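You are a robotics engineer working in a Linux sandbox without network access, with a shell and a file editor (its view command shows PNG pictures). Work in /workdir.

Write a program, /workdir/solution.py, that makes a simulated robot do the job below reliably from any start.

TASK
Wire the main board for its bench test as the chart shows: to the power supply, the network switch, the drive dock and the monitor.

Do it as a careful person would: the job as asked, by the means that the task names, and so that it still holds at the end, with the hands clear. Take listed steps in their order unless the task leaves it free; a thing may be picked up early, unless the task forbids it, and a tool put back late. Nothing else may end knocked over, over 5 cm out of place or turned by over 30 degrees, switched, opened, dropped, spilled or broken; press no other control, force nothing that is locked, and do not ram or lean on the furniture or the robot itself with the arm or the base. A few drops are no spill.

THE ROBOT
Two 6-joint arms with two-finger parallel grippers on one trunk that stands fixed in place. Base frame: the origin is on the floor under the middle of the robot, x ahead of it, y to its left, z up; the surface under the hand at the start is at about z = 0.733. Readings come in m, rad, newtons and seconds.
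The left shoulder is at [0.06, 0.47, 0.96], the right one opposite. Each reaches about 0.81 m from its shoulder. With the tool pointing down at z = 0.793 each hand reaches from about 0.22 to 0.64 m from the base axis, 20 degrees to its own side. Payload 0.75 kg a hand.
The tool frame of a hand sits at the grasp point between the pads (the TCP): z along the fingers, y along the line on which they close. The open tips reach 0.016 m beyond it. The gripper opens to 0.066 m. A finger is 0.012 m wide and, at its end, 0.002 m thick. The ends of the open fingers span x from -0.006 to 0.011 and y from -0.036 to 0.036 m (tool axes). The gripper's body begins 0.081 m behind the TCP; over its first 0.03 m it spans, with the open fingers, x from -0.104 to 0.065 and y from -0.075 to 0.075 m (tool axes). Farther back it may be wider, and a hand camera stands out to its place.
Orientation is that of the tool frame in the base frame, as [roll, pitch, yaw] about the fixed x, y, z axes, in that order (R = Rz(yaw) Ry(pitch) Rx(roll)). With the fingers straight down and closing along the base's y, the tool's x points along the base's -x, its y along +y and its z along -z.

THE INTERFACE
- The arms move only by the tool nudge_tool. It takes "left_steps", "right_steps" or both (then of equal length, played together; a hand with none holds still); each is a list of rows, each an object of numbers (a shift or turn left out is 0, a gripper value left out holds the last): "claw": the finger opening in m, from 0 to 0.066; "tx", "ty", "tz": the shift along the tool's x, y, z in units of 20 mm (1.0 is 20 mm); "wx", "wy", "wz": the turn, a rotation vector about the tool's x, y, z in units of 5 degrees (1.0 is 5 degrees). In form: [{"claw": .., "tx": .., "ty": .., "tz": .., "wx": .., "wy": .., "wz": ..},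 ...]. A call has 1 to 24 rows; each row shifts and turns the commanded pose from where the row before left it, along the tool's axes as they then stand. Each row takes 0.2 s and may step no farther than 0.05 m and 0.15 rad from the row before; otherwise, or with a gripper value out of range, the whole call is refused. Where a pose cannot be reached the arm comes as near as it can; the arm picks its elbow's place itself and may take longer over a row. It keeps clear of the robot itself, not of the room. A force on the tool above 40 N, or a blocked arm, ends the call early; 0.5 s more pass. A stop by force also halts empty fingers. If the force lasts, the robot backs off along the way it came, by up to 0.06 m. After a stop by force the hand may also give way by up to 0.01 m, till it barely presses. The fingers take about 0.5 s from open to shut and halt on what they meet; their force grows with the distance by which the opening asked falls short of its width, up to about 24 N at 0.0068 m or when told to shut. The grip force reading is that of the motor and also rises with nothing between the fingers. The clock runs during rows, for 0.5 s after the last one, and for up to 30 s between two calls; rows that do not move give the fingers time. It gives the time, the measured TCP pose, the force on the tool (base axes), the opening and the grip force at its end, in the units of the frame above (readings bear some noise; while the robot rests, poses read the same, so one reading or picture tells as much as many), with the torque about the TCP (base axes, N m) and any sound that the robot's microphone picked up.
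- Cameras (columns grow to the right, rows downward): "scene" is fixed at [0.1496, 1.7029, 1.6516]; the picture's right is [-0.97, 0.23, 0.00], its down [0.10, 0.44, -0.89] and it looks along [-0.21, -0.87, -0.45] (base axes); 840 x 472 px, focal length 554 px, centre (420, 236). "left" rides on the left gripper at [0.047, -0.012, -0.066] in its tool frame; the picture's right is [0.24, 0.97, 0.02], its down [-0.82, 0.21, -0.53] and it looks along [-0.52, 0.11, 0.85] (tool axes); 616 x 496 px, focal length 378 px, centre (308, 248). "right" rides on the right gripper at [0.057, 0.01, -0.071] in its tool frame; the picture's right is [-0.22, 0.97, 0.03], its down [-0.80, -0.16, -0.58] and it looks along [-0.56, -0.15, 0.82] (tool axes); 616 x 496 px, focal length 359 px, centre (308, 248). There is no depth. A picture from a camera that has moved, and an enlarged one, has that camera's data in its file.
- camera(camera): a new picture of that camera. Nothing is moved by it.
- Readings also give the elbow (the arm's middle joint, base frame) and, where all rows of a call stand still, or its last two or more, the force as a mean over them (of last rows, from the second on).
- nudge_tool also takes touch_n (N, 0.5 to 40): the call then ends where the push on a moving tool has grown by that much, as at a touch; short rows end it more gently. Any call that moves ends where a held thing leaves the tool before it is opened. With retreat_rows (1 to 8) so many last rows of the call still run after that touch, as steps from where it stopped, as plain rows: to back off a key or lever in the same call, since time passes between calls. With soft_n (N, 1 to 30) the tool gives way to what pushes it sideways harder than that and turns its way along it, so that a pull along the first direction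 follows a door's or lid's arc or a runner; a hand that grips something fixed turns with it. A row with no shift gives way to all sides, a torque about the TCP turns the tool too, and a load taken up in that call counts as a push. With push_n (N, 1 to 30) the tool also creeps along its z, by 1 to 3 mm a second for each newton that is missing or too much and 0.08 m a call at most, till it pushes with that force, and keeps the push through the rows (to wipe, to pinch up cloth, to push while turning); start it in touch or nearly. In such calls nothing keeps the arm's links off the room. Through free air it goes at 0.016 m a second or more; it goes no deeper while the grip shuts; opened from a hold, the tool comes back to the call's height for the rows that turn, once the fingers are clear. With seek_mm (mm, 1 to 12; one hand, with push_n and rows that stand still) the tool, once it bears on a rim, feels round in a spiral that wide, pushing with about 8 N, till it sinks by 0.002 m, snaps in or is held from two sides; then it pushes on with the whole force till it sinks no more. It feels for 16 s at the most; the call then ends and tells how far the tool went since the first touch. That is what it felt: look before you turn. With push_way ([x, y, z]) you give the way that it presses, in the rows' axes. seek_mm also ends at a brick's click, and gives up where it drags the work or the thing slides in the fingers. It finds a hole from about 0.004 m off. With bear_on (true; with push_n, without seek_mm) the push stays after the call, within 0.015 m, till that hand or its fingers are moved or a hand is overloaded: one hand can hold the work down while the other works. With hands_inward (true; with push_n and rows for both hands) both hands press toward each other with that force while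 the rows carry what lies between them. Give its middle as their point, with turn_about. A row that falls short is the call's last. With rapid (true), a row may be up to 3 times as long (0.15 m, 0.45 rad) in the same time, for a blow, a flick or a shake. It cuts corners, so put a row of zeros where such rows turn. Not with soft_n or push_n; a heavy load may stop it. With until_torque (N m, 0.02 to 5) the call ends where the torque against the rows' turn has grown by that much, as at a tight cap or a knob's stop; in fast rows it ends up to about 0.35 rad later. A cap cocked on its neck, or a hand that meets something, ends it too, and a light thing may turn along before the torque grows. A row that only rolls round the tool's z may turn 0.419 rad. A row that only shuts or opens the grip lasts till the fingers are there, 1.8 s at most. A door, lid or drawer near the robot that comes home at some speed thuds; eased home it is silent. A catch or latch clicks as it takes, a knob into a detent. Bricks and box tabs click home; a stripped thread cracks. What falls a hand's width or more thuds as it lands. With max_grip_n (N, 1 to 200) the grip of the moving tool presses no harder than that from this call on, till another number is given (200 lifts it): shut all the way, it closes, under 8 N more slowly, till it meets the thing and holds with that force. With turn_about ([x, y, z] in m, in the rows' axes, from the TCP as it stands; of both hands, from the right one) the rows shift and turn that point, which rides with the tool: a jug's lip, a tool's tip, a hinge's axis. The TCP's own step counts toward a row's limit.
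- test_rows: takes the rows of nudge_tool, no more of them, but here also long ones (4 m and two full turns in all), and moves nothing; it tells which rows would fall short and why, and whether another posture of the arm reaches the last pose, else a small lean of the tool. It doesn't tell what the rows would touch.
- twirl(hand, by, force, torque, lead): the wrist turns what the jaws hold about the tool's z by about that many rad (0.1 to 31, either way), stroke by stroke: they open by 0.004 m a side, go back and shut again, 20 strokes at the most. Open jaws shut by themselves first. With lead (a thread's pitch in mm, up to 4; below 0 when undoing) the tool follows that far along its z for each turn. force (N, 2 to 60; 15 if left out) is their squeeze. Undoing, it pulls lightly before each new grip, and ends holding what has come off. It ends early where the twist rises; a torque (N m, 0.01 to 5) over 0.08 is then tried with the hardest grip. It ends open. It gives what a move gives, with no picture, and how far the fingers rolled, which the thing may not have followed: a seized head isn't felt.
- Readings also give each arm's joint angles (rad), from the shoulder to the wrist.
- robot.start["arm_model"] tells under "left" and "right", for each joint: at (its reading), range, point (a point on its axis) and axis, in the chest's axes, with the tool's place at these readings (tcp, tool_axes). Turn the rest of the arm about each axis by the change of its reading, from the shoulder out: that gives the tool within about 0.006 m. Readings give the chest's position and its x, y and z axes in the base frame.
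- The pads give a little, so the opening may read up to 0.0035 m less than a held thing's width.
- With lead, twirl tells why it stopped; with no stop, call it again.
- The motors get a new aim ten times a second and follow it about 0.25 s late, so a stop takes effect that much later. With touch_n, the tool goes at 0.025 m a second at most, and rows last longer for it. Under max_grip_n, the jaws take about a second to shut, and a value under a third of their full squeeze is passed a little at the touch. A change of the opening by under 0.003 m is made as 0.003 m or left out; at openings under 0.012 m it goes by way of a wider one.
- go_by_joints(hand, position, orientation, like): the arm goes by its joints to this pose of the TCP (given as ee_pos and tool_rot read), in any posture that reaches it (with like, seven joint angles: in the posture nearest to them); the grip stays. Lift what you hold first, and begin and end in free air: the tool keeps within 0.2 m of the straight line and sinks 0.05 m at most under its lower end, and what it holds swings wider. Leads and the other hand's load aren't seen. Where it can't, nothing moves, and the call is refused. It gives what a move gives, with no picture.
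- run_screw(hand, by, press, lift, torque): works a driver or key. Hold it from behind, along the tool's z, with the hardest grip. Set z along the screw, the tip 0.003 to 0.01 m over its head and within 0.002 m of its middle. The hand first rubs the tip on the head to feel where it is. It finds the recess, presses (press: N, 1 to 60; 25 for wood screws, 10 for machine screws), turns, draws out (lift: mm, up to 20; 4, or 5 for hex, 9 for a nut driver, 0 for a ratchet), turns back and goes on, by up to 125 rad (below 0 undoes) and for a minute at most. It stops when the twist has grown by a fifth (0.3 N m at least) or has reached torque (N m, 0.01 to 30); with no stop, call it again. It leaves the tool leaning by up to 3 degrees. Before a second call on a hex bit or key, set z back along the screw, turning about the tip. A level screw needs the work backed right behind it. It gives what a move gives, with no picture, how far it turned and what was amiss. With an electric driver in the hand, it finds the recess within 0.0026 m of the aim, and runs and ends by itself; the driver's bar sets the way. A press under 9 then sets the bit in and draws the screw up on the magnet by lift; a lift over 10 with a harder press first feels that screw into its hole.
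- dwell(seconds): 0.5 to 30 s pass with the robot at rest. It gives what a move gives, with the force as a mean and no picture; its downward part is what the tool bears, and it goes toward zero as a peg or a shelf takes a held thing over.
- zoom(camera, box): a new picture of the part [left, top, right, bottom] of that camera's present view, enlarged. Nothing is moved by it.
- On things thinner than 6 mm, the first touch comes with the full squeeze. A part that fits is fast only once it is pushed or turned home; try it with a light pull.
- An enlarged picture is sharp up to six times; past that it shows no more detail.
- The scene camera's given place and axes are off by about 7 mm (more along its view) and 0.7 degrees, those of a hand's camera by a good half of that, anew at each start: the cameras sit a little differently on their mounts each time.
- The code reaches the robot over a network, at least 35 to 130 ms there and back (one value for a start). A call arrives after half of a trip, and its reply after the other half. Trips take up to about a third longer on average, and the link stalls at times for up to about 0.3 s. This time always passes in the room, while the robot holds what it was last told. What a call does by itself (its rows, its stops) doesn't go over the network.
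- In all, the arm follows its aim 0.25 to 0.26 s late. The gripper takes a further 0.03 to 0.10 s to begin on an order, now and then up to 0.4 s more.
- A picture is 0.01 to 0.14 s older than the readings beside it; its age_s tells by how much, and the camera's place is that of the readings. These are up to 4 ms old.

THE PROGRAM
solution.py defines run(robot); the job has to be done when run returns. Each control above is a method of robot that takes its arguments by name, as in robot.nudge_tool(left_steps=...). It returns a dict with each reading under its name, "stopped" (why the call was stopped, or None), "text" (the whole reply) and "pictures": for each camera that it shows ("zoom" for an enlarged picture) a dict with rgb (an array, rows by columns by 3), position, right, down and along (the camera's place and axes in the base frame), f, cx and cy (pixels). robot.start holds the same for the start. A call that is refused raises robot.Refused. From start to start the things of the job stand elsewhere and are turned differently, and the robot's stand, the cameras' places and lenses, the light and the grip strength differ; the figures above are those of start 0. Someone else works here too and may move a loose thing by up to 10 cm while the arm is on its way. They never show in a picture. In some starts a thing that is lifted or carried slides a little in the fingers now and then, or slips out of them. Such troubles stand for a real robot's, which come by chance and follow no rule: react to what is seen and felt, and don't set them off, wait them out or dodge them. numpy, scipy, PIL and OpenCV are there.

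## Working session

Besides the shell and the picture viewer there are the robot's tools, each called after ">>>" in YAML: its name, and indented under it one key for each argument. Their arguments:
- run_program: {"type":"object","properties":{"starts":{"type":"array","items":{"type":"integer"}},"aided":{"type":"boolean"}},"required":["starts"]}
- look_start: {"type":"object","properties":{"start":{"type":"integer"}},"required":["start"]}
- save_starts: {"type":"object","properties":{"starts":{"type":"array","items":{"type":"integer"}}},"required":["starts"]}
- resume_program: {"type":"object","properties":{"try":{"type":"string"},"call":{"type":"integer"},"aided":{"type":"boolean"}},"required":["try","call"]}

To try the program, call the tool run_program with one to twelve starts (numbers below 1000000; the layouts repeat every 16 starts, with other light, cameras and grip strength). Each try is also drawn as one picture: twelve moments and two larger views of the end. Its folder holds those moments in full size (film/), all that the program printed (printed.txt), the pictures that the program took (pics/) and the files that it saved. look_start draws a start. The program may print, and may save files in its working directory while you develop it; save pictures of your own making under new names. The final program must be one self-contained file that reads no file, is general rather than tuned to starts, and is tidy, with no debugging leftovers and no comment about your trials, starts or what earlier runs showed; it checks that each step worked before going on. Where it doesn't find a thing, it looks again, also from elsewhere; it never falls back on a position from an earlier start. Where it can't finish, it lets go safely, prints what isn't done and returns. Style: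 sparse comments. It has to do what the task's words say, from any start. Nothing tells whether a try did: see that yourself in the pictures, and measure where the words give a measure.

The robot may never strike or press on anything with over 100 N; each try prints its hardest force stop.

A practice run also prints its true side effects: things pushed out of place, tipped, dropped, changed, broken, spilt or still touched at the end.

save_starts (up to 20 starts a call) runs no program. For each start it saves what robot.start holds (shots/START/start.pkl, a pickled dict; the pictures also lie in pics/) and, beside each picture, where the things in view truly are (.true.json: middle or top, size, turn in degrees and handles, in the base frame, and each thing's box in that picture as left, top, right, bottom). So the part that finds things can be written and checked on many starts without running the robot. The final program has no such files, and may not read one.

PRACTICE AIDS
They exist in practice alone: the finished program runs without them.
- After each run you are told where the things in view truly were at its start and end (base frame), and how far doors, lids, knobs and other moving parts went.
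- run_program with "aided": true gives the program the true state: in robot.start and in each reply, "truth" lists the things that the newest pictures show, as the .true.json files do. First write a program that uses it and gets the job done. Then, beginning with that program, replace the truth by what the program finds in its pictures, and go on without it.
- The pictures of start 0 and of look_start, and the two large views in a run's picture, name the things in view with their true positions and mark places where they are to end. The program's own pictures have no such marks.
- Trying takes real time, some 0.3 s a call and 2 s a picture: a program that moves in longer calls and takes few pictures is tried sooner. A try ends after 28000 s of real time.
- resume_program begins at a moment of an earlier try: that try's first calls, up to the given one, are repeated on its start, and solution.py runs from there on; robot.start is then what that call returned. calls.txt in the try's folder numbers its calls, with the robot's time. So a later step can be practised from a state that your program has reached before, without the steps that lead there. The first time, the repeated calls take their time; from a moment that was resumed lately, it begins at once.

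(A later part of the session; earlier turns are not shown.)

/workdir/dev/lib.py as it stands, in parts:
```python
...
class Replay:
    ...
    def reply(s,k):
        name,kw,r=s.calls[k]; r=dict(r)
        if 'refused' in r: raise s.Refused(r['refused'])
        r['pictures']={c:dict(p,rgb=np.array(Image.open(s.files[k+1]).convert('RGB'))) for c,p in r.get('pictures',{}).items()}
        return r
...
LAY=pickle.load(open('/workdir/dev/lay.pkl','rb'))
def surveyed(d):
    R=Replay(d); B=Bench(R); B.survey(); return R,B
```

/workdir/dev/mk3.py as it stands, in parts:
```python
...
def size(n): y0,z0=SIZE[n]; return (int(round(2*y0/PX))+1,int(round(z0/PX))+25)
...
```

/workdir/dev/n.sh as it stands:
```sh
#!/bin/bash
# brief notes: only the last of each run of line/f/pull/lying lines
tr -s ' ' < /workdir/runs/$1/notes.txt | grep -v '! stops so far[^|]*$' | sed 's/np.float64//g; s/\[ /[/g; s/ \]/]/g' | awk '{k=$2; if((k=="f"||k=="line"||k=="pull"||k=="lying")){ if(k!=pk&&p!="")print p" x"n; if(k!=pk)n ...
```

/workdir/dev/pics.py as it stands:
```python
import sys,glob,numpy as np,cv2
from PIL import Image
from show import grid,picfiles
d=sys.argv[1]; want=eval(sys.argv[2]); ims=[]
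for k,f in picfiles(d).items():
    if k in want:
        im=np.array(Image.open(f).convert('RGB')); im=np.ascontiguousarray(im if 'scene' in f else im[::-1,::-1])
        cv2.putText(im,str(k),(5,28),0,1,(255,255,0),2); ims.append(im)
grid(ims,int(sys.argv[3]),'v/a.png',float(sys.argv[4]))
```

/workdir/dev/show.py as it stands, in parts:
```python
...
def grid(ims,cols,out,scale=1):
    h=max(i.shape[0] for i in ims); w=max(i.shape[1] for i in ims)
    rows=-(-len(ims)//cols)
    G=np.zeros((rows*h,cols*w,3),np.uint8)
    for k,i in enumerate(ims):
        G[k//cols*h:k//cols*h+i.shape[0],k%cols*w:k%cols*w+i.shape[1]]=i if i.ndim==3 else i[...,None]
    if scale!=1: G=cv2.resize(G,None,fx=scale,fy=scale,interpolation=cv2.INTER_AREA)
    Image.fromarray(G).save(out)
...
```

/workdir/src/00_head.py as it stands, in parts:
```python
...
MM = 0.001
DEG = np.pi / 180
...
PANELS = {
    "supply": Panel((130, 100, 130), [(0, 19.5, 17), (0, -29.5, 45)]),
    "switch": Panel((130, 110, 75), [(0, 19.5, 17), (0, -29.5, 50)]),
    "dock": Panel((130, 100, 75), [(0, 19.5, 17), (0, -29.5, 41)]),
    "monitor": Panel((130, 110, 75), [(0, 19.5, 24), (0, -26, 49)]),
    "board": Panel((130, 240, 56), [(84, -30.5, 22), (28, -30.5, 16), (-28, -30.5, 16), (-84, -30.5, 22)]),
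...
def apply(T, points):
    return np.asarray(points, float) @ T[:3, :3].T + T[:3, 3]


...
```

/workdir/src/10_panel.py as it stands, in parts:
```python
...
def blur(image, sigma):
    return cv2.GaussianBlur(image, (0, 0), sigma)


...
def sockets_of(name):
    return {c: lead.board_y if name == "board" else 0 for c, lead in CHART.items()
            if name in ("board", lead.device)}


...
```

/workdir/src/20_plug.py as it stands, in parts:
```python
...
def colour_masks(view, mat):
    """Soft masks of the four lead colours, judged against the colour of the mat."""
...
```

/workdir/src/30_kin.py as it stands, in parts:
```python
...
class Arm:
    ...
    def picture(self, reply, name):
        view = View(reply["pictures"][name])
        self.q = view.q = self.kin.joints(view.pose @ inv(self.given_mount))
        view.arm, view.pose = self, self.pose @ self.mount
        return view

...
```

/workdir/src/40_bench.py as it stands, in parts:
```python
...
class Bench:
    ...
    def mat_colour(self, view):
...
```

View /workdir/runs/013_start0/film.png

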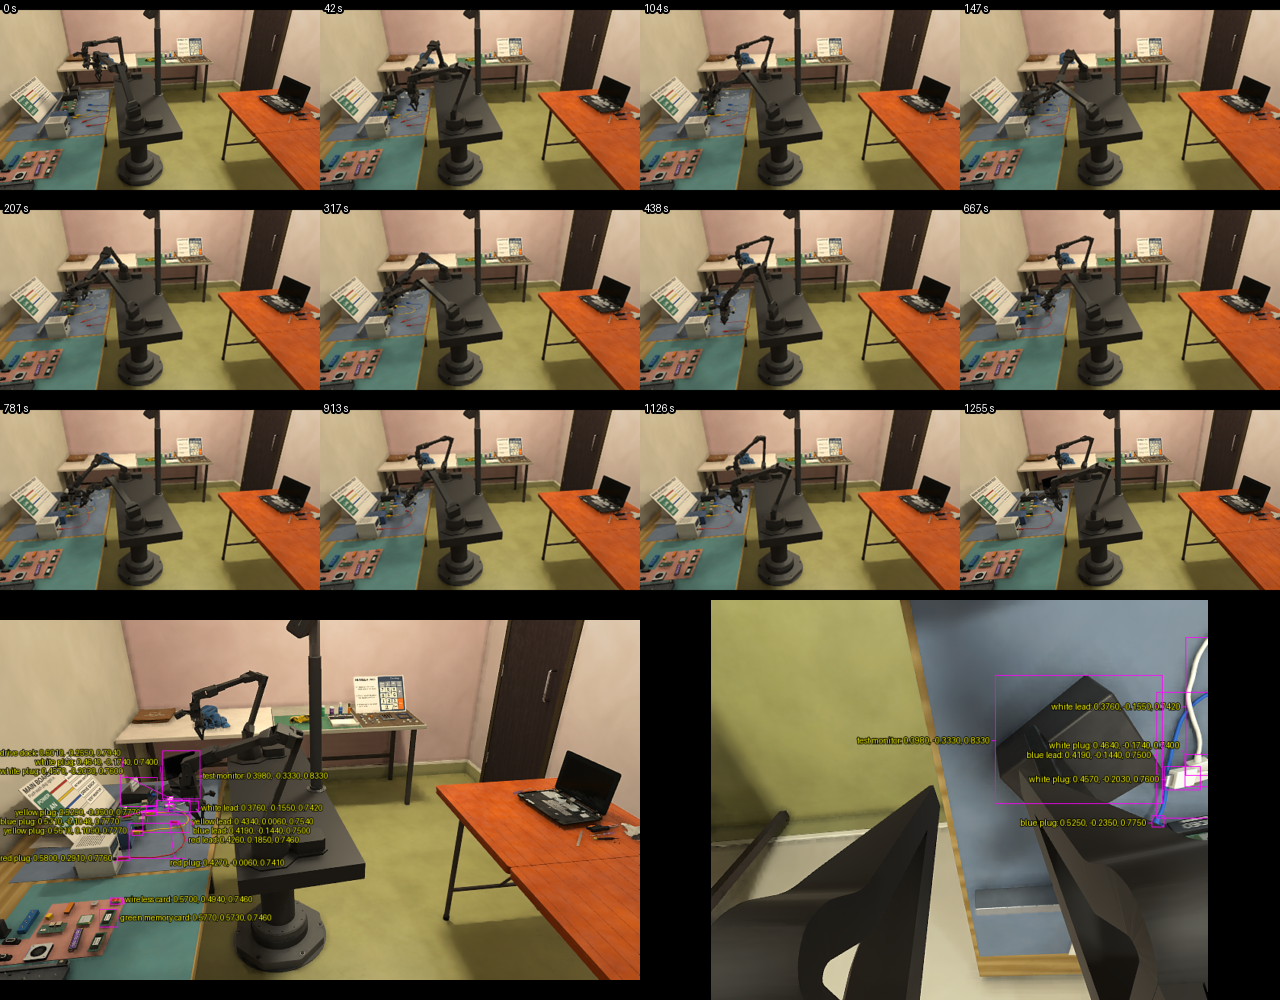

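```bash
cd /workdir && dev/n.sh 013_start0 150 | head -90
```

```text
36 yellow [(4.18, '(518 59 742.0 h7.1)'), (3.62, '(540 86 741.9 h-9.6)')]
36 blue [(3.69, '(435 -33 740.4 h-28.1)'), (3.05, '(430 -133 740.2 h-26.5)'), (0.05, '(569 72 741.5 h-172.5)')]
36 red [(4.1, '(422 231 741.5 h-1.6)'), (4.92, '(463 169 741.2 h27.4)')]
36 white [(0.69, '(481 -392 741.7 h-17.6)'), (0.62, '(519 -299 741.6 h-2.2)'), (0.03, '(615 472 741.8 h-94.1)')]
36 ===== switch yellow
38 yellow [(0.55, '(541 85 741.6 h-9.5)'), (0.4, '(518 58 741.8 h7.8)')]
38 plan (541 85 741.6 h-9.5) left cost 0.96 pitch 30.00 open 26.61 
44 lying 1.00 [0. -0.2 -0. -0.3 -0. -0.1] x2
46 width -1.01
48 in hand 0.81 [-0.3 -0. 0.1 -0.2 0.1 0.]
57 line 0.81 16 [-4.1 0.4 -0.2 -0.2 0.1 -0.3] x3
81 f 12 [-19 11 4] 0.81 18 [-3. -0.3 0.3 -1.1 0.3] dev [12.3 -4.6 1.4] slip 0.16 x12
82 ! heard: snap
85 f 15 [-23 14 4] 0.89 18 [-0.4 -0.3 0.3 -0.9 0.2] dev [12.1 -4.8 1.3] slip 0.20 x2
88 ===== board yellow
91 yellow [(0.52, '(522 58 741.6 h16.5)')]
91 plan (522 58 741.6 h16.5) right cost 5.33 pitch 40.00 open 31.11 
100 lying 0.56 [2.7 0.7 -0.2 0.4 -2.9 -0.2] x2
102 width -0.81
104 in hand 0.66 [-2.5 0.7 1.4 0.2 0.1 2.1]
107 hold 3.05 [14.65 81.94 14.07] [0.56 1.04 0.97 1.05 0.82 -1.52]
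125 pressing 19.87 1.80 [-2.2 1.7 0.3 -0.1 -0.7 -0.4] [-9.3 5.7 25.3]
131 line 0.62 15 [-3.7 0.6 -0. 0. -0.1 0.2] x3
159 f 20 [-18 -12 3] 0.57 14 [-3.9 1.3 1.3 -1.9 0.5] dev [1.6 1.7 -0.2] slip -0.78 x14
160 ! heard: snap
169 f 23 [-19 -11 2] 0.53 15 [-0.5 2.1 4.6 -12.2 3.6] dev [5. 2.6 -0.1] slip 1.04 x5
174 ===== board blue
177 blue [(0.5, '(444 -34 740.2 h-18.1)'), (0.18, '(430 -133 740.6 h-27.1)')]
177 plan (444 -34 740.2 h-18.1) right cost 0.00 pitch 20.00 open 28.56 
183 lying 0.96 [0.3 0.3 -0.2 0.3 0.9 0.2] x2
186 width -0.96
188 in hand 0.84 [0.2 0.1 -0.4 0.1 0.5 0.2]
191 hold 3.80 [14.63 81.95 13.46] [0.66 0.96 1.04 0.58 0.59 -0.82]
210 pressing 19.24 1.74 [-1.6 1.8 -0.4 -0.1 -0.6 -0.1] [-4.4 2.8 26.4]
216 line 0.72 11 [-3.7 -0.5 -0.1 -0.4 -0.3 0.] x3
242 f 16 [-22 -11 3] 0.40 12 [-7.7 -0.2 2.7 -10.2 -2.] dev [11. 1.9 3.3] slip -3.37 x13
242 SETBACK the plug met the rim of its socket
257 blue [(0.52, '(478 -127 739.9 h-27.5)'), (0.51, '(450 -170 739.8 h-38.3)')]
257 plan (478 -127 739.9 h-27.5) right cost 0.00 pitch 20.00 open 28.56 
264 lying 1.00 [-0.7 0.3 0.5 -0.7 0.8 0.1] x2
266 width -0.96
268 in hand 0.94 [0.5 0. -0.3 -0.3 -0.1 0.1]
271 hold 3.80 [14.63 81.94 13.46] [0.65 0.97 1.03 0.58 0.6 -0.82]
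289 pressing 19.72 1.58 [-1.9 1.4 -0.1 -0.2 -0.5 -0.2] [-3.1 2.5 31.1]
295 line 0.70 11 [-4.3 -0.1 -0.9 0.1 -0. 0.3] x3
321 f 18 [-26 -13 4] 0.49 12 [-5.4 -0.2 3.6 -13.5 -1.3] dev [3.9 1.5 1.2] slip -4.40 x13
322 ! heard: snap
333 f 25 [-21 -5 -3] 0.46 13 [-5.4 -0.2 5.1 -17.8 -0.6] dev [4.9 3.9 0.8] slip -6.46 x6
334 ! stops so far: 1, the hardest at 40 N | stopped in row 1 (right hand): the force on the tool passed its limit at 40 N (the readings are from afte
339 ===== dock blue
342 blue [(0.51, '(452 -175 740.1 h-30.9)')]
342 plan (452 -175 740.1 h-30.9) right cost 0.00 pitch 20.00 open 28.56 
349 lying 0.97 [-0.4 0.3 0.2 0.8 0.2 0.2] x2
351 width -0.96
353 in hand 0.77 [0.1 0.1 0.1 -0.5 1.3 0.]
362 line 0.87 11 [-3.6 0.1 -0.5 -0.2 0. -0.4] x3
388 f 16 [-26 -11 4] 0.80 14 [-4.3 0.3 -0.1 -3.8 -0.4] dev [14.5 16.5 -8.4] slip -0.07 x13
389 ! heard: snap | stops so far: 1, the hardest at 40 N
392 f 18 [-22 -9 0] 0.85 14 [-0.4 0.2 0.2 -4.1 -0.2] dev [14.7 18. -8.4] slip 0.07 x2
395 ===== supply red
400 red [(0.55, '(465 168 741.3 h28.5)'), (0.55, '(421 231 741.2 h-1.6)')]
400 plan (421 231 741.2 h-1.6) left cost 0.84 pitch 25.00 open 23.68 
414 lying 1.00 [0.2 0.1 -0. -0. -1.3 0.] x3
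417 short [3.4 -2.1 4. -1.2 -0.7 1.4] [1.1 -1.1 2.2]
418 width -1.48
420 in hand 0.75 [0.5 -0.4 -0.2 0.2 -1.1 -1.5]
441 line 0.76 12 [-3.5 -3.8 -1.1 -1.7 0.1 0.9] x9
441 SETBACK the plug could not be lined up
454 red [(0.55, '(440 307 741.3 h-4.2)')]
454 plan (440 307 741.3 h-4.2) left cost 1.71 pitch 15.00 open 23.68 
463 lying 1.00 [0.3 0.1 -0.1 0. -0.9 0.1] x2
467 width -1.38
469 in hand 0.75 [0.3 -0.1 0. -0.1 -1.8 -0.7]
482 line 0.90 6 [-2.5 0.6 -0. 0.2 0.5 0.5] x4
540 f 16 [-22 3 1] 0.76 0 [55.5 -1.6 -0.2 -0.8 -1.] dev [8.1 -3.1 1.2] slip -0.09 x29
541 ! heard: snap | stops so far: 1, the hardest at 40 N
544 f 20 [-34 6 1] 0.79 0 [56.8 -1.8 -0.3 -1. -0.3] dev [8.1 -3.1 1.2] slip -0.37 x2
547 ===== board red
550 red [(0.55, '(477 152 741.4 h-25.6)')]
550 plan (477 152 741.4 h-25.6) left cost 6.04 pitch 40.00 open 23.68 
559 lying 0.99 [0.2 0.1 -0.4 0. 0.3 0.2] x2
562 short [3. 2.7 2.4 0.1 -0.9 0.8] [2.2 -1.8 -5.4]
563 width -1.18
565 in hand 0.67 [0. -0.8 0.1 -0.1 0.2 -2.4]
568 hold 2.94 [14.63 27.3 14.57] [0.46 1. 1.17 1.42 0.83 -1.94]
586 pressing 19.48 1.83 [-3.7 -0.5 -0.4 -0.1 -0.6 -0.] [-1.9 0. 24.8]
604 line 0.73 9 [-1.1 -0.4 10.1 0.5 -2.8 0.3] x9
604 SETBACK the plug could not be lined up
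619 red [(0.55, '(447 -8 741.3 h-44.5)')]
619 plan (447 -8 741.3 h-44.5) left cost 6.27 pitch 40.00 open 28.18 
```

```bash
cd /workdir && rm -f v/a.png && python3 dev/pics.py runs/013_start0 '[216,224,230,236,240,242,295,303,311,317,323,333]' 4 0.75 && tr -s ' ' < runs/013_start0/notes.txt | awk '$1>=210 && $1<=243 || $1>=289&&$1<=334' | grep -v 'stops so far' | cut -c1-130
```

```text
210 pressing 19.24 1.74 [-1.6 1.8 -0.4 -0.1 -0.6 -0.1] [-4.4 2.8 26.4]
212 line 0.83 9 [-26.5 0.4 -0.1 -0. 0.3 -0.7]
214 line 0.79 13 [-10.7 -0.5 -0.6 0.2 0.4 -0.1]
216 line 0.72 11 [-3.7 -0.5 -0.1 -0.4 -0.3 0. ]
218 f 1 [-7 -7 1] 0.79 11 [-9.9 -0.3 -0.9 -0.3 0.4] dev [-0.1 0.3 -0. ] slip 0.15
220 f 1 [-9 -9 2] 0.63 12 [-8.7 0.7 0.7 -3.9 0.6] dev [-0.1 0.1 -0.1] slip -0.57
222 f 4 [-12 -9 4] 0.68 12 [-8.8 0.8 0.6 -3.7 0.4] dev [-0.1 0.3 -0.1] slip -0.56
224 f 6 [-11 -6 5] 0.67 12 [-8.6 0.8 0.6 -3.1 0.2] dev [ 0.1 0.6 -0.1] slip -0.44
226 f 8 [-15 -10 6] 0.67 12 [-8.4 0.8 0.5 -3.3 0. ] dev [ 0.2 0.7 -0. ] slip -0.22
228 f 7 [-12 -7 4] 0.50 12 [-7.7 0.2 1.1 -7. -0.4] dev [1.2 0.5 0.2] slip -1.25
230 f 10 [-18 -12 5] 0.48 12 [-7.4 0.1 1. -7. -0.3] dev [1.2 0.8 0.3] slip -0.99
232 f 12 [-18 -12 2] 0.51 12 [-7.3 0. 1.1 -6.4 -0.3] dev [1.4 0.9 0.2] slip -0.94
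234 f 11 [-15 -7 3] 0.48 12 [ -6.9 -0.1 2. -11.1 -1.5] dev [3.3 1.1 0.9] slip -1.68
236 f 13 [-21 -14 4] 0.46 12 [ -6.9 -0.1 1.9 -10.3 -0.7] dev [3.6 1.3 0.9] slip -1.86
238 f 13 [-13 -4 -1] 0.45 12 [ -6.9 -0.1 2.3 -11.4 -1.6] dev [6.7 1.6 1.9] slip -2.24
240 f 14 [-20 -12 2] 0.50 12 [-7.2 -0.1 2. -9. -1.6] dev [9.2 1.7 2.7] slip -2.84
242 f 16 [-22 -11 3] 0.40 12 [ -7.7 -0.2 2.7 -10.2 -2. ] dev [11. 1.9 3.3] slip -3.37
242 SETBACK the plug met the rim of its socket
289 pressing 19.72 1.58 [-1.9 1.4 -0.1 -0.2 -0.5 -0.2] [-3.1 2.5 31.1]
291 line 0.73 9 [-26.5 0.3 -1.7 -0.3 0.2 -0.3]
293 line 0.75 13 [-10.7 -1.3 -1.3 0. 0.3 -0. ]
295 line 0.70 11 [-4.3 -0.1 -0.9 0.1 -0. 0.3]
297 f 0 [-7 -6 1] 0.74 11 [-10.3 -0.1 -0.1 -0.5 0.2] dev [ 0.1 -0. -0. ] slip 0.06
299 f 1 [-9 -6 1] 0.81 12 [-8.5 0.4 -0. -0.3 0.3] dev [-0.2 0.1 -0. ] slip -0.24
301 f 3 [-13 -8 4] 0.76 12 [-7.7 0.8 -0.1 -0.5 -0. ] dev [-0.1 0.2 -0. ] slip -0.12
303 f 5 [-13 -7 4] 0.71 12 [-7.9 0.8 0. -0.1 -0.4] dev [ 0.1 0. -0.1] slip -0.25
305 f 7 [-2 2 5] 0.75 12 [-7.7 0.7 -0.2 -0.4 -0.4] dev [ 0.1 0.1 -0. ] slip -0.12
307 f 8 [-6 -1 4] 0.61 12 [-6.3 0.1 0.3 -5. -0.7] dev [0.4 0.4 0.1] slip -0.54
309 f 10 [-19 -11 4] 0.62 12 [-6.9 -0. 0.8 -4. -0.7] dev [0.6 0.6 0.1] slip -1.17
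311 f 10 [-13 -6 2] 0.43 12 [-5.5 -0. 0.7 -6.3 -1.3] dev [2. 0.9 0.6] slip -1.00
313 f 12 [-22 -12 4] 0.52 12 [-5.8 -0.1 1.3 -6.4 -1.3] dev [1.9 0.8 0.6] slip -1.44
315 f 13 [-22 -12 4] 0.48 12 [-5.3 -0.1 1.3 -7.8 -1.5] dev [3.9 1.2 1.2] slip -1.28
317 f 15 [-22 -11 4] 0.45 12 [ -5.4 -0.1 2.2 -10.7 -1. ] dev [4.1 1.3 1.3] slip -2.40
319 f 15 [-20 -10 1] 0.46 12 [ -5.4 -0.2 3.6 -14.8 -0.8] dev [3.9 1.2 1.2] slip -4.39
321 f 18 [-26 -13 4] 0.49 12 [ -5.4 -0.2 3.6 -13.5 -1.3] dev [3.9 1.5 1.2] slip -4.40
322 ! heard: snap
323 f 19 [-21 -8 3] 0.46 13 [ -4.8 -0.1 4.4 -17.3 -1.1] dev [4. 1.7 1.3] slip -5.30
325 f 20 [-30 -14 6] 0.44 13 [ -5.2 -0.1 4.5 -16.1 -1.2] dev [4. 1.8 1.3] slip -5.69
327 f 22 [-32 -15 6] 0.50 13 [ -5.1 -0.2 4.5 -16.2 -1.2] dev [4.2 1.9 1.3] slip -5.62
329 f 23 [-25 -11 2] 0.46 13 [ -5.1 -0.1 4.6 -16.2 -1.1] dev [4.1 1.9 1.3] slip -5.67
331 f 25 [-29 -12 1] 0.45 13 [ -5.3 -0.1 4.6 -15.9 -1. ] dev [4.1 2. 1.3] slip -5.83
333 f 25 [-21 -5 -3] 0.46 13 [ -5.4 -0.2 5.1 -17.8 -0.6] dev [4.9 3.9 0.8] slip -6.46
```

View /workdir/v/a.png

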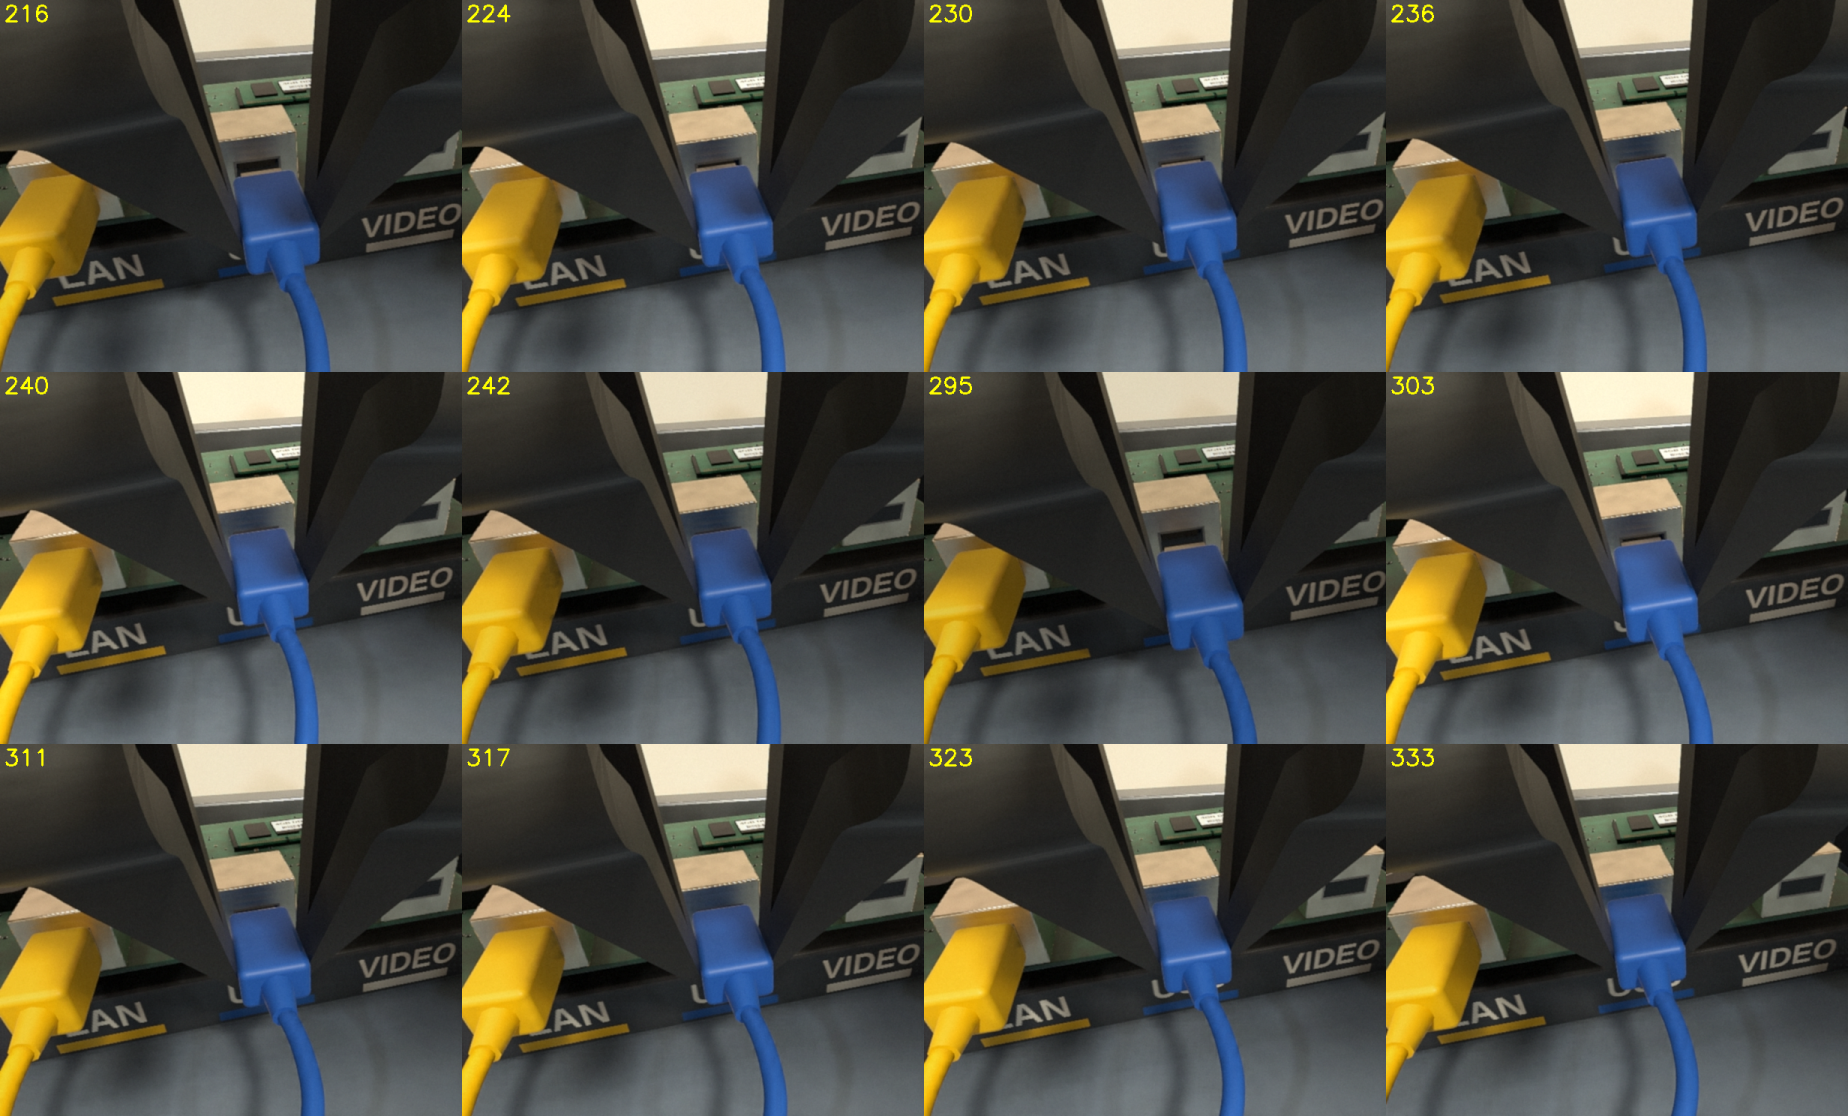

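```bash
cd /workdir && dev/n.sh 013_start0 150 | awk '$1>=880' | head -70; rm -f v/a.png; grep -E 'camera|zoom' runs/013_start0/calls.txt | awk '$1>1060{printf "%s ",$1}'
```

```text
886 red [(0.55, '(448 -17 741.2 h-41.6)')]
886 plan (448 -17 741.2 h-41.6) left cost 5.52 pitch 35.00 open 23.68 
896 lying 1.00 [-0.3 0.1 -0. 0. 0.5 0.] x2
900 width -1.48
902 in hand 0.58 [-0.2 -0.1 0.2 0.2 -0.3 -0.4]
905 hold 2.94 [14.63 27.3 14.57] [0.46 1. 1.17 1.41 0.83 -1.93]
922 pressing 19.82 1.87 [-3. -2.1 -0.8 0.5 -0.7 1.1] [-0.9 -0.8 28.]
940 line 0.60 10 [-1.5 -3.7 3.6 -0.5 -1.2 -0.8] x9
940 SETBACK the plug could not be lined up
952 ===== monitor white
956 white []
959 white []
962 white []
965 white [(0.55, '(520 -300 741.8 h-1.7)')]
965 plan (520 -300 741.8 h-1.7) right cost 2.43 pitch 20.00 open 36.96 
972 lying 1.00 [0.2 -0. 0.2 -0.1 0.1 -0.] x2
975 width -0.96
977 in hand 0.86 [2. 0.7 0.5 -0.3 0.7 2.2]
986 line 0.82 14 [-4.8 0.6 0.2 0.1 -0. 0.1] x3
1002 f 10 [-18 -3 7] 0.86 16 [-3.6 0.3 -0. -2.4 -1.7] dev [3. 0.6 0.] slip 0.06 x8
1003 ! heard: snap | stops so far: 1, the hardest at 40 N
1006 f 12 [-21 -3 5] 0.79 16 [-0.2 0.2 0.1 -2.4 -1.5] dev [3. 0.5 0.] slip 0.03 x2
1009 ===== board white
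1013 white [(0.03, '(485 -398 741.7 h14.8)')]
1016 white []
1019 white []
1022 white []
1025 white []
1028 white []
1030 white []
1032 white []
1036 white []
1038 white []
1038 SETBACK no loose plug was found
1043 white []
1045 white []
1047 white []
1049 white []
1051 white []
1053 white []
1055 white []
1057 white []
1060 white []
1062 white []
1062 SETBACK no loose plug was found
1067 white []
1069 white []
1071 white []
1073 white []
1075 white []
1077 white []
1079 white []
1081 white []
1084 white []
1086 white []
1086 SETBACK no loose plug was found
1091 white [(0.14, '(483 -393 741.7 h14.8)')]
1091 plan (483 -393 741.7 h14.8) right cost 0.13 pitch 15.00 open 32.46 
1099 lying 0.85 [2.4 -1.7 -0.4 0.3 0.3 0.4] x2
1101 width -1.16
1103 in hand 0.80 [1.9 0.1 -0. 0.1 0.2 0.3]
1106 hold 4.93 [14.63 27.31 14.57] [0.66 1.06 1.05 1.52 0.43 -1.73]
1125 pressing 17.35 1.52 [-4.5 -5.1 5.3 0.5 -0.9 0.4] [0.4 0. 12.6]
1143 line 0.68 0 [-2.1 -1.3 -1.2 -0.4 1. -0.4] x9
1143 SETBACK the plug could not be lined up
1159 white [(0.33, '(474 -165 740.6 h12.8)')]
1159 plan (474 -165 740.6 h12.8) right cost 0.00 pitch 20.00 open 32.46 
1163 lying 1.00 [0.1 -0.2 1.2 5.1 4. 0.3] x1
1167 ! heard: pop | stops so far: 1, the hardest at 40 N
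1168 lying 0.84 [0.9 -0.7 -0.4 -0.1 3.3 -0.9] x1
1062 1067 1069 1071 1073 1075 1077 1079 1081 1084 1086 1091 1095 1099 1103 1106 1127 1129 1131 1133 1135 1137 1139 1141 1143 1159 1163 1168 1177 1181 1186 1189 
```

```bash
cd /workdir && rm -f v/a.png && python3 dev/pics.py runs/013_start0 '[956,1013,1091,1106,1127,1143,1159,1163,1168,1177,1181,1189]' 4 0.75; tail -25 runs/013_start0/notes.txt | grep -v 'stops so far[^|]*$' | cut -c1-150
```

```text
1177 white [(0.31, '(476 -163 741.3 h14.2)'), (0.07, '(471 -218 743.2 h-90.7)')]
1177 plan (476 -163 741.3 h14.2) right cost 0.00 pitch 20.00 open 32.46 
1181   lying 0.84 [ 0.5 -0.5  0.5  2.   3.6  0.1]
1186   lying 0.63 [ 8.7 -0.1 -3.3  3.6  5.9 -0.7]
1189   lying 0.14 [-0.4 -1.   3.2 18.1  3.   1.7]
1189 SETBACK the plug is no longer where it was seen
1193 PLUGGED 6
1193 cpu 54.91
```

View /workdir/v/a.png

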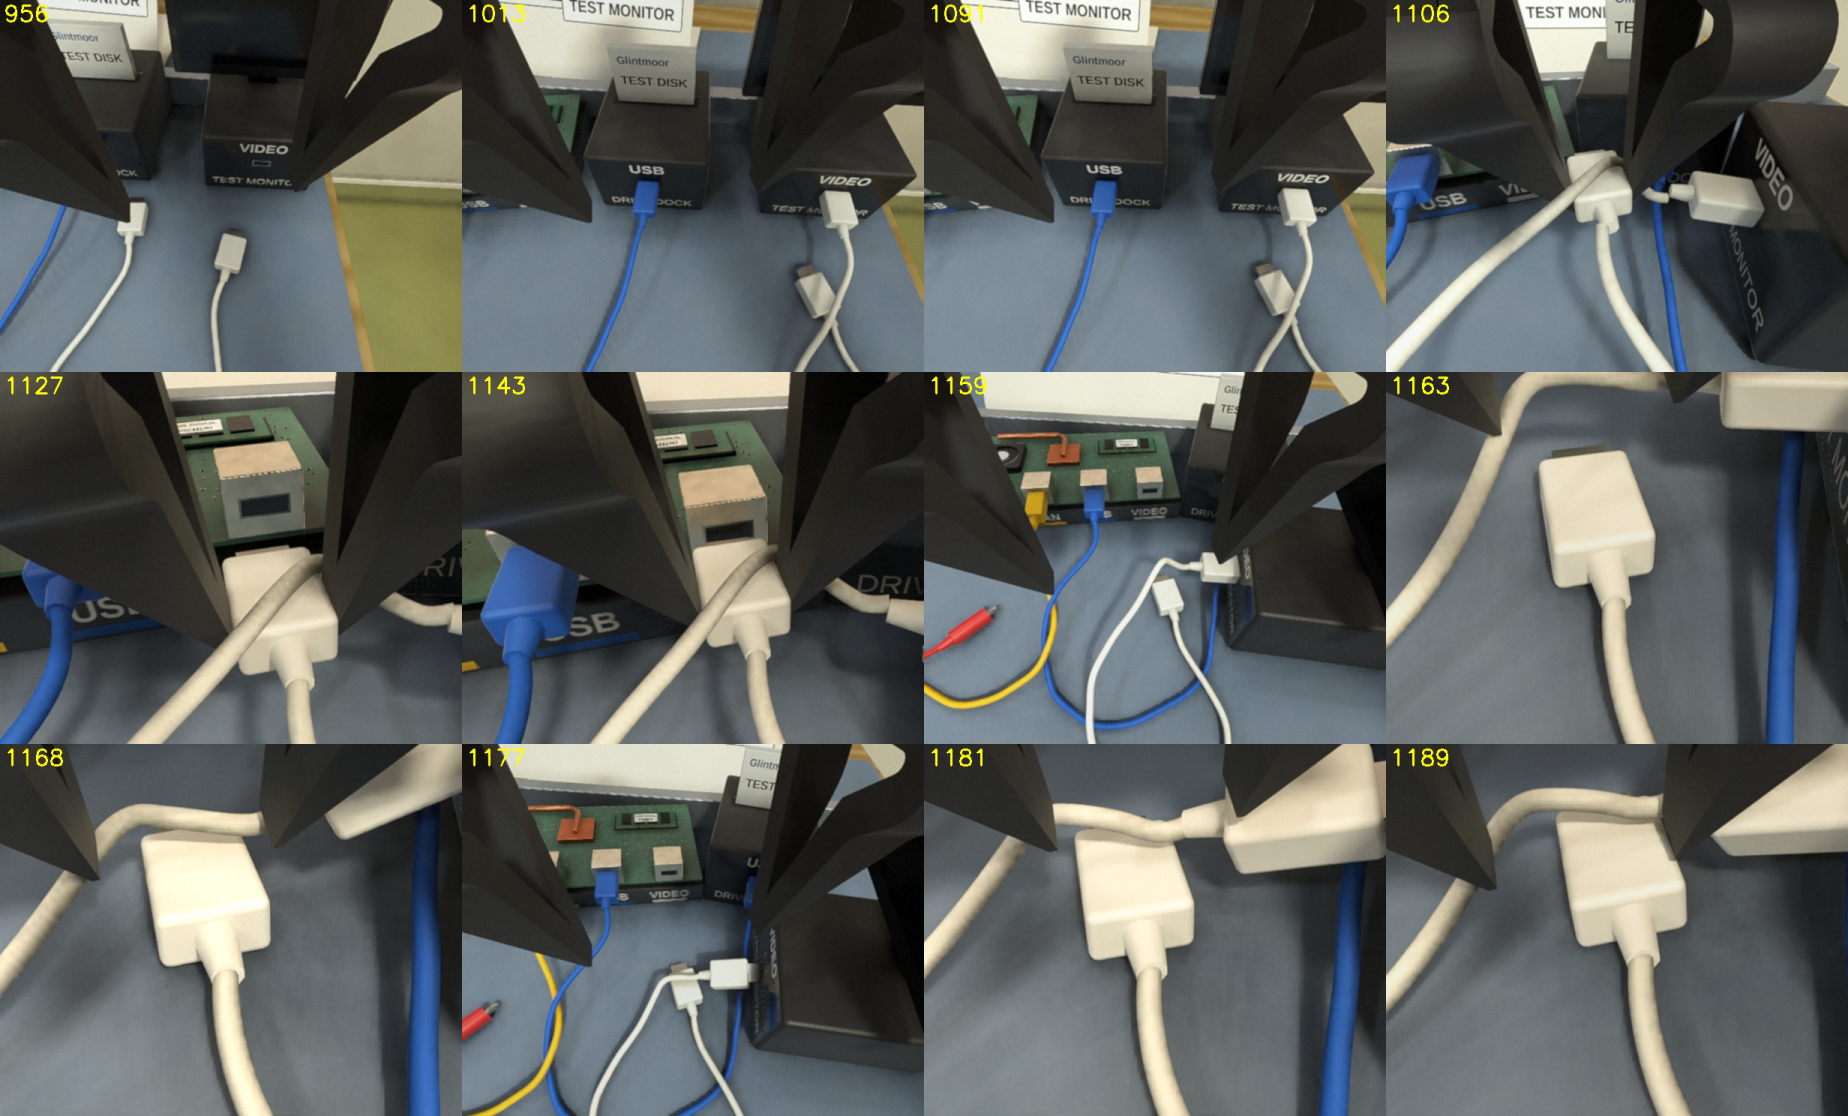

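```bash
cd /workdir/dev && cat >> lib.py <<'E'
def view_at(R,B,k):
    name,kw,_=R.calls[k-1]; arm=B.arms[kw['camera']=='right']
    return arm.picture(R.reply(k-1),'zoom' if name=='zoom' else kw['camera'])
def flip(im): return np.ascontiguousarray(np.clip(im,0,255).astype(np.uint8)[::-1,::-1])
E
cat > t.py <<'E'
exec(open('lib.py').read())
os.chdir('/workdir')
R,B=surveyed('runs/013_start0')
ims=[]
for k in (956,959,1013,1159):
    v=view_at(R,B,k); mat=B.mat_colour(v); print(k,mat)
    M=colour_masks(v,mat)
    ims+=[flip(v.rgb),flip(M['white']*255)]
    r,g,b=np.moveaxis(np.log(blur(v.rgb, 0.8) + 12) - np.log(mat + 12), 2, 0)
    ims+=[flip(128+200*(r-b))]
grid(ims,3,'v/a.png',.6)
E
rm -f ../v/a.png; python3 t.py
```

```text
956 [109. 123. 132.]
959 [116. 131. 140.]
1013 [105. 119. 130.]
1159 [115.5 128.  137.5]
```

View /workdir/v/a.png

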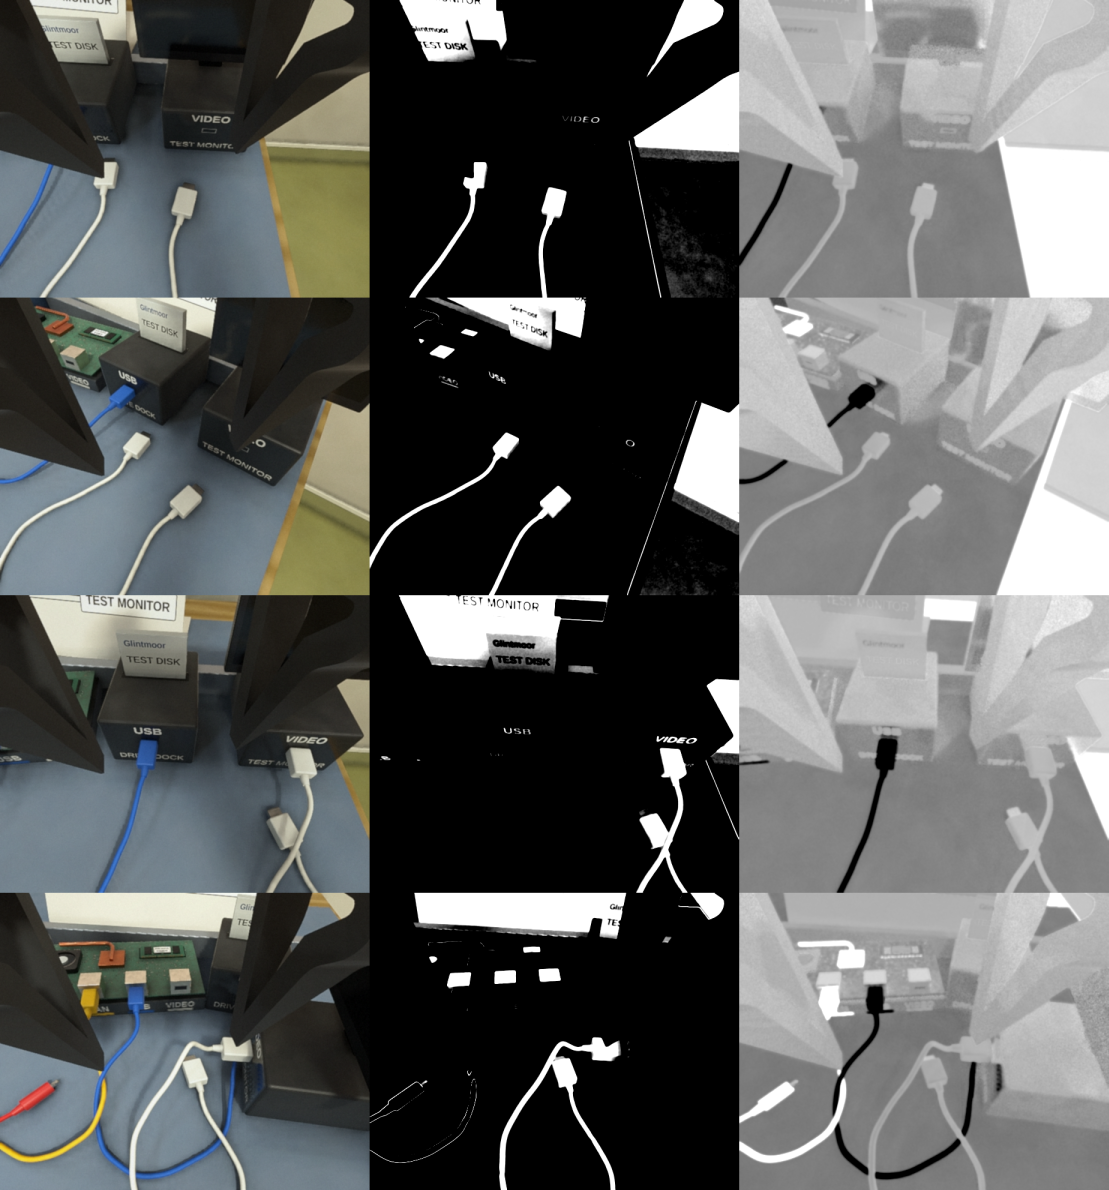

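```bash
cd /workdir && tr -s ' ' < runs/013_start0/notes.txt | awk '$1>=482 && $1<=546' | grep -v 'stops so far[^|]*$' | awk 'NR%2==1' | cut -c1-110; grep -h -B6 'pop' runs/01[01]_start0/notes.txt | tr -s ' ' | cut -c1-130 | head -24; cd dev; cat > t.py <<'E'
exec(open('lib.py').read())
print(type(LAY), LAY[0])
E
python3 t.py | cut -c1-900; ls ../runs
```

```text
482 line 0.90 6 [-2.5 0.6 -0. 0.2 0.5 0.5]
486 f 2 [-4 1 3] 0.88 6 [-7.5 -0. 0.1 0.4 -0.3] dev [-0.4 -0.6 0.3] slip -0.15
490 f 4 [-15 4 4] 0.81 8 [-4.4 -0.2 0.4 1.4 0.2] dev [-0. -0.5 0.3] slip -0.39
494 f 8 [-20 4 6] 0.84 9 [-3.1 -0.1 0.4 1.5 -1.3] dev [ 0.2 -0.6 0.3] slip -0.55
498 f 10 [-19 3 2] 0.87 10 [-2.1 -0.1 0.1 0.1 0.2] dev [ 3.2 -1.3 0.5] slip -0.04
502 f 7 [-13 2 -3] 0.82 0 [ 4.6 -0.1 0.3 0.1 0.3] dev [ 8.1 -3.1 1.2] slip -0.25
506 f 7 [-13 1 -2] 0.80 0 [12.2 -1.9 0.4 0.4 0.2] dev [ 8.1 -3.1 1.2] slip -0.18
510 f 6 [-15 2 -1] 0.77 0 [18.6 -2. 0.1 0.8 -0.3] dev [ 8.1 -3.1 1.2] slip -0.16
514 f 6 [-15 3 0] 0.80 0 [25. -2. 0.3 0.5 0. ] dev [ 8.1 -3.1 1.2] slip -0.13
518 f 7 [-13 3 -1] 0.81 0 [30.5 -3.5 0.4 1.9 2.3] dev [ 8.1 -3.1 1.2] slip -0.56
522 f 6 [-14 2 -1] 0.78 0 [38.2 -1.9 0.2 -0. -0.2] dev [ 8.1 -3.1 1.2] slip 0.05
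526 f 6 [-15 2 -1] 0.81 0 [44.5 -2.4 -0. 0.3 0. ] dev [ 8.1 -3.1 1.2] slip -0.04
530 f 6 [-15 3 0] 0.75 0 [50.2 -2.9 0.6 1.2 1.2] dev [ 8.1 -3.1 1.2] slip -0.36
534 f 9 [-19 4 3] 0.83 0 [54. -1.8 0.3 1.2 2.4] dev [ 8.1 -3.1 1.2] slip -0.09
538 f 14 [-11 3 4] 0.85 0 [54.4 -1.8 0.1 0.2 2.9] dev [ 8.1 -3.1 1.2] slip -0.33
542 f 17 [-29 5 -1] 0.75 0 [57.2 -2. -0.5 -1.5 -0.1] dev [ 8.1 -3.1 1.2] slip 0.07
<class 'dict'> ({'dock': array([[ 1.  , -0.05,  0.  ,  0.53],
       [ 0.05,  1.  ,  0.  , -0.28],
       [ 0.  ,  0.  ,  1.  ,  0.78],
       [ 0.  ,  0.  ,  0.  ,  1.  ]]), 'monitor': array([[ 1.  ,  0.09,  0.  ,  0.53],
       [-0.09,  1.  ,  0.  , -0.42],
       [ 0.  ,  0.  ,  1.  ,  0.78],
       [ 0.  ,  0.  ,  0.  ,  1.  ]]), 'board': array([[ 1.  ,  0.  ,  0.  ,  0.52],
       [ 0.  ,  1.  ,  0.  , -0.08],
       [ 0.  ,  0.  ,  1.  ,  0.78],
       [ 0.  ,  0.  ,  0.  ,  1.  ]]), 'switch': array([[ 1.  ,  0.03,  0.  ,  0.56],
       [-0.03,  1.  ,  0.  ,  0.11],
       [ 0.  ,  0.  ,  1.  ,  0.78],
       [ 0.  ,  0.  ,  0.  ,  1.  ]]), 'supply': array([[ 0.99,  0.12,  0.  ,  0.53],
       [-0.12,  0.99,  0.  ,  0.3 ],
       [ 0.  ,  0.  ,  1.  ,  0.78],
       [ 0.  ,  0.  ,  0.  ,  1.  ]])}, [{'name': 'red plug', 'centre': [0.397, 0.229, 0.74], 'size': [0.013, 0.013, 0.048], 'yaw': -92.0, 'tilt': 90, 'foot_top_z': [0.733, 0.746]}, {'name': 'red plug', 'centre': [0.442, 0.159, 0.74], 'size': [0.013, 0.013, 0.048], 'yaw': -63.0, 'tilt': 88, 'foot_top_z': [0.733, 0.747]}, {'name': 'yellow plug', 'centre': [0.519, 0.085, 0.74], 'size': [0.016, 0.014, 0.052], 'yaw': -100.0, 'tilt': 90, 'foot_top_z': [0.733, 0.747]}, {'name': 'yellow plug', 'centre': [0.496, 0.054, 0.74], 'size': [0.016, 0.014, 0.052], 'yaw': -83.0, 'tilt': 90, 'foot_top_z': [0.733, 0.747]}, {'name':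 'blue plug', 'centre': [0.414, -0.027, 0.74], 'size': [0.018, 0.012, 0.048], 'yaw': -118.0, 'tilt': 87, 'foot_top_z': [0.733, 0.747]}, {'name': 'blue plug', 'centre': [0.407, -0.128, 0.739], 'size': [0.018, 0.012, 0.048], 'yaw': -117.0, 'tilt': 90, 'foot_top_z': [0.733, 0.745]},
002_start1
003_start0
004_start0
005_start0
005_start1
005_start10
005_start11
005_start2
005_start3
005_start4
005_start5
005_start6
005_start7
005_start8
005_start9
006_start13
007_start0
007_start1
008_start1
008_start4
008_start6
009_start1
009_start4
009_start6
010_start0
011_start0
012_start0
013_start0
```

```bash
cd /workdir/dev && cat > t.py <<'E'
exec(open('lib.py').read())
os.chdir('/workdir')
COL={'red':(220,0,0),'yellow':(220,180,0),'blue':(0,0,230),'white':(120,120,120)}
ims=[]
for k in range(16):
    P,plugs=LAY[k][:2]
    im=np.full((240,520,3),255,np.uint8)
    px=lambda p:(int(260-(p[1]+.05)*500),int(240-(p[0]-.28)*500))
    for n,T in P.items():
        w=PANELS[n].size[1]/2*MM
        cv2.polylines(im,[np.array([px(p) for p in apply(T,[(0,w,0),(.13,w,0),(.13,-w,0),(0,-w,0)])])],True,(0,0,0))
        for c,y in sockets_of(n).items(): cv2.circle(im,px(apply(T,(0,y*MM,0))),4,COL[c],-1)
    for p in plugs:
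        a=(p['yaw']+90)*DEG; d=np.array([np.cos(a),np.sin(a),0])*.024; c=np.array(p['centre'])
        cv2.line(im,px(c-d),px(c+d),COL[p['name'].split()[0]],5)
    cv2.putText(im,str(k),(5,20),0,.7,(0,0,0),2); im[-1]=0; im[:,-1]=0
    ims.append(im)
grid(ims,3,'v/a.png',1)
E
rm -f ../v/a.png; python3 t.py
```

```text
(no output)
```

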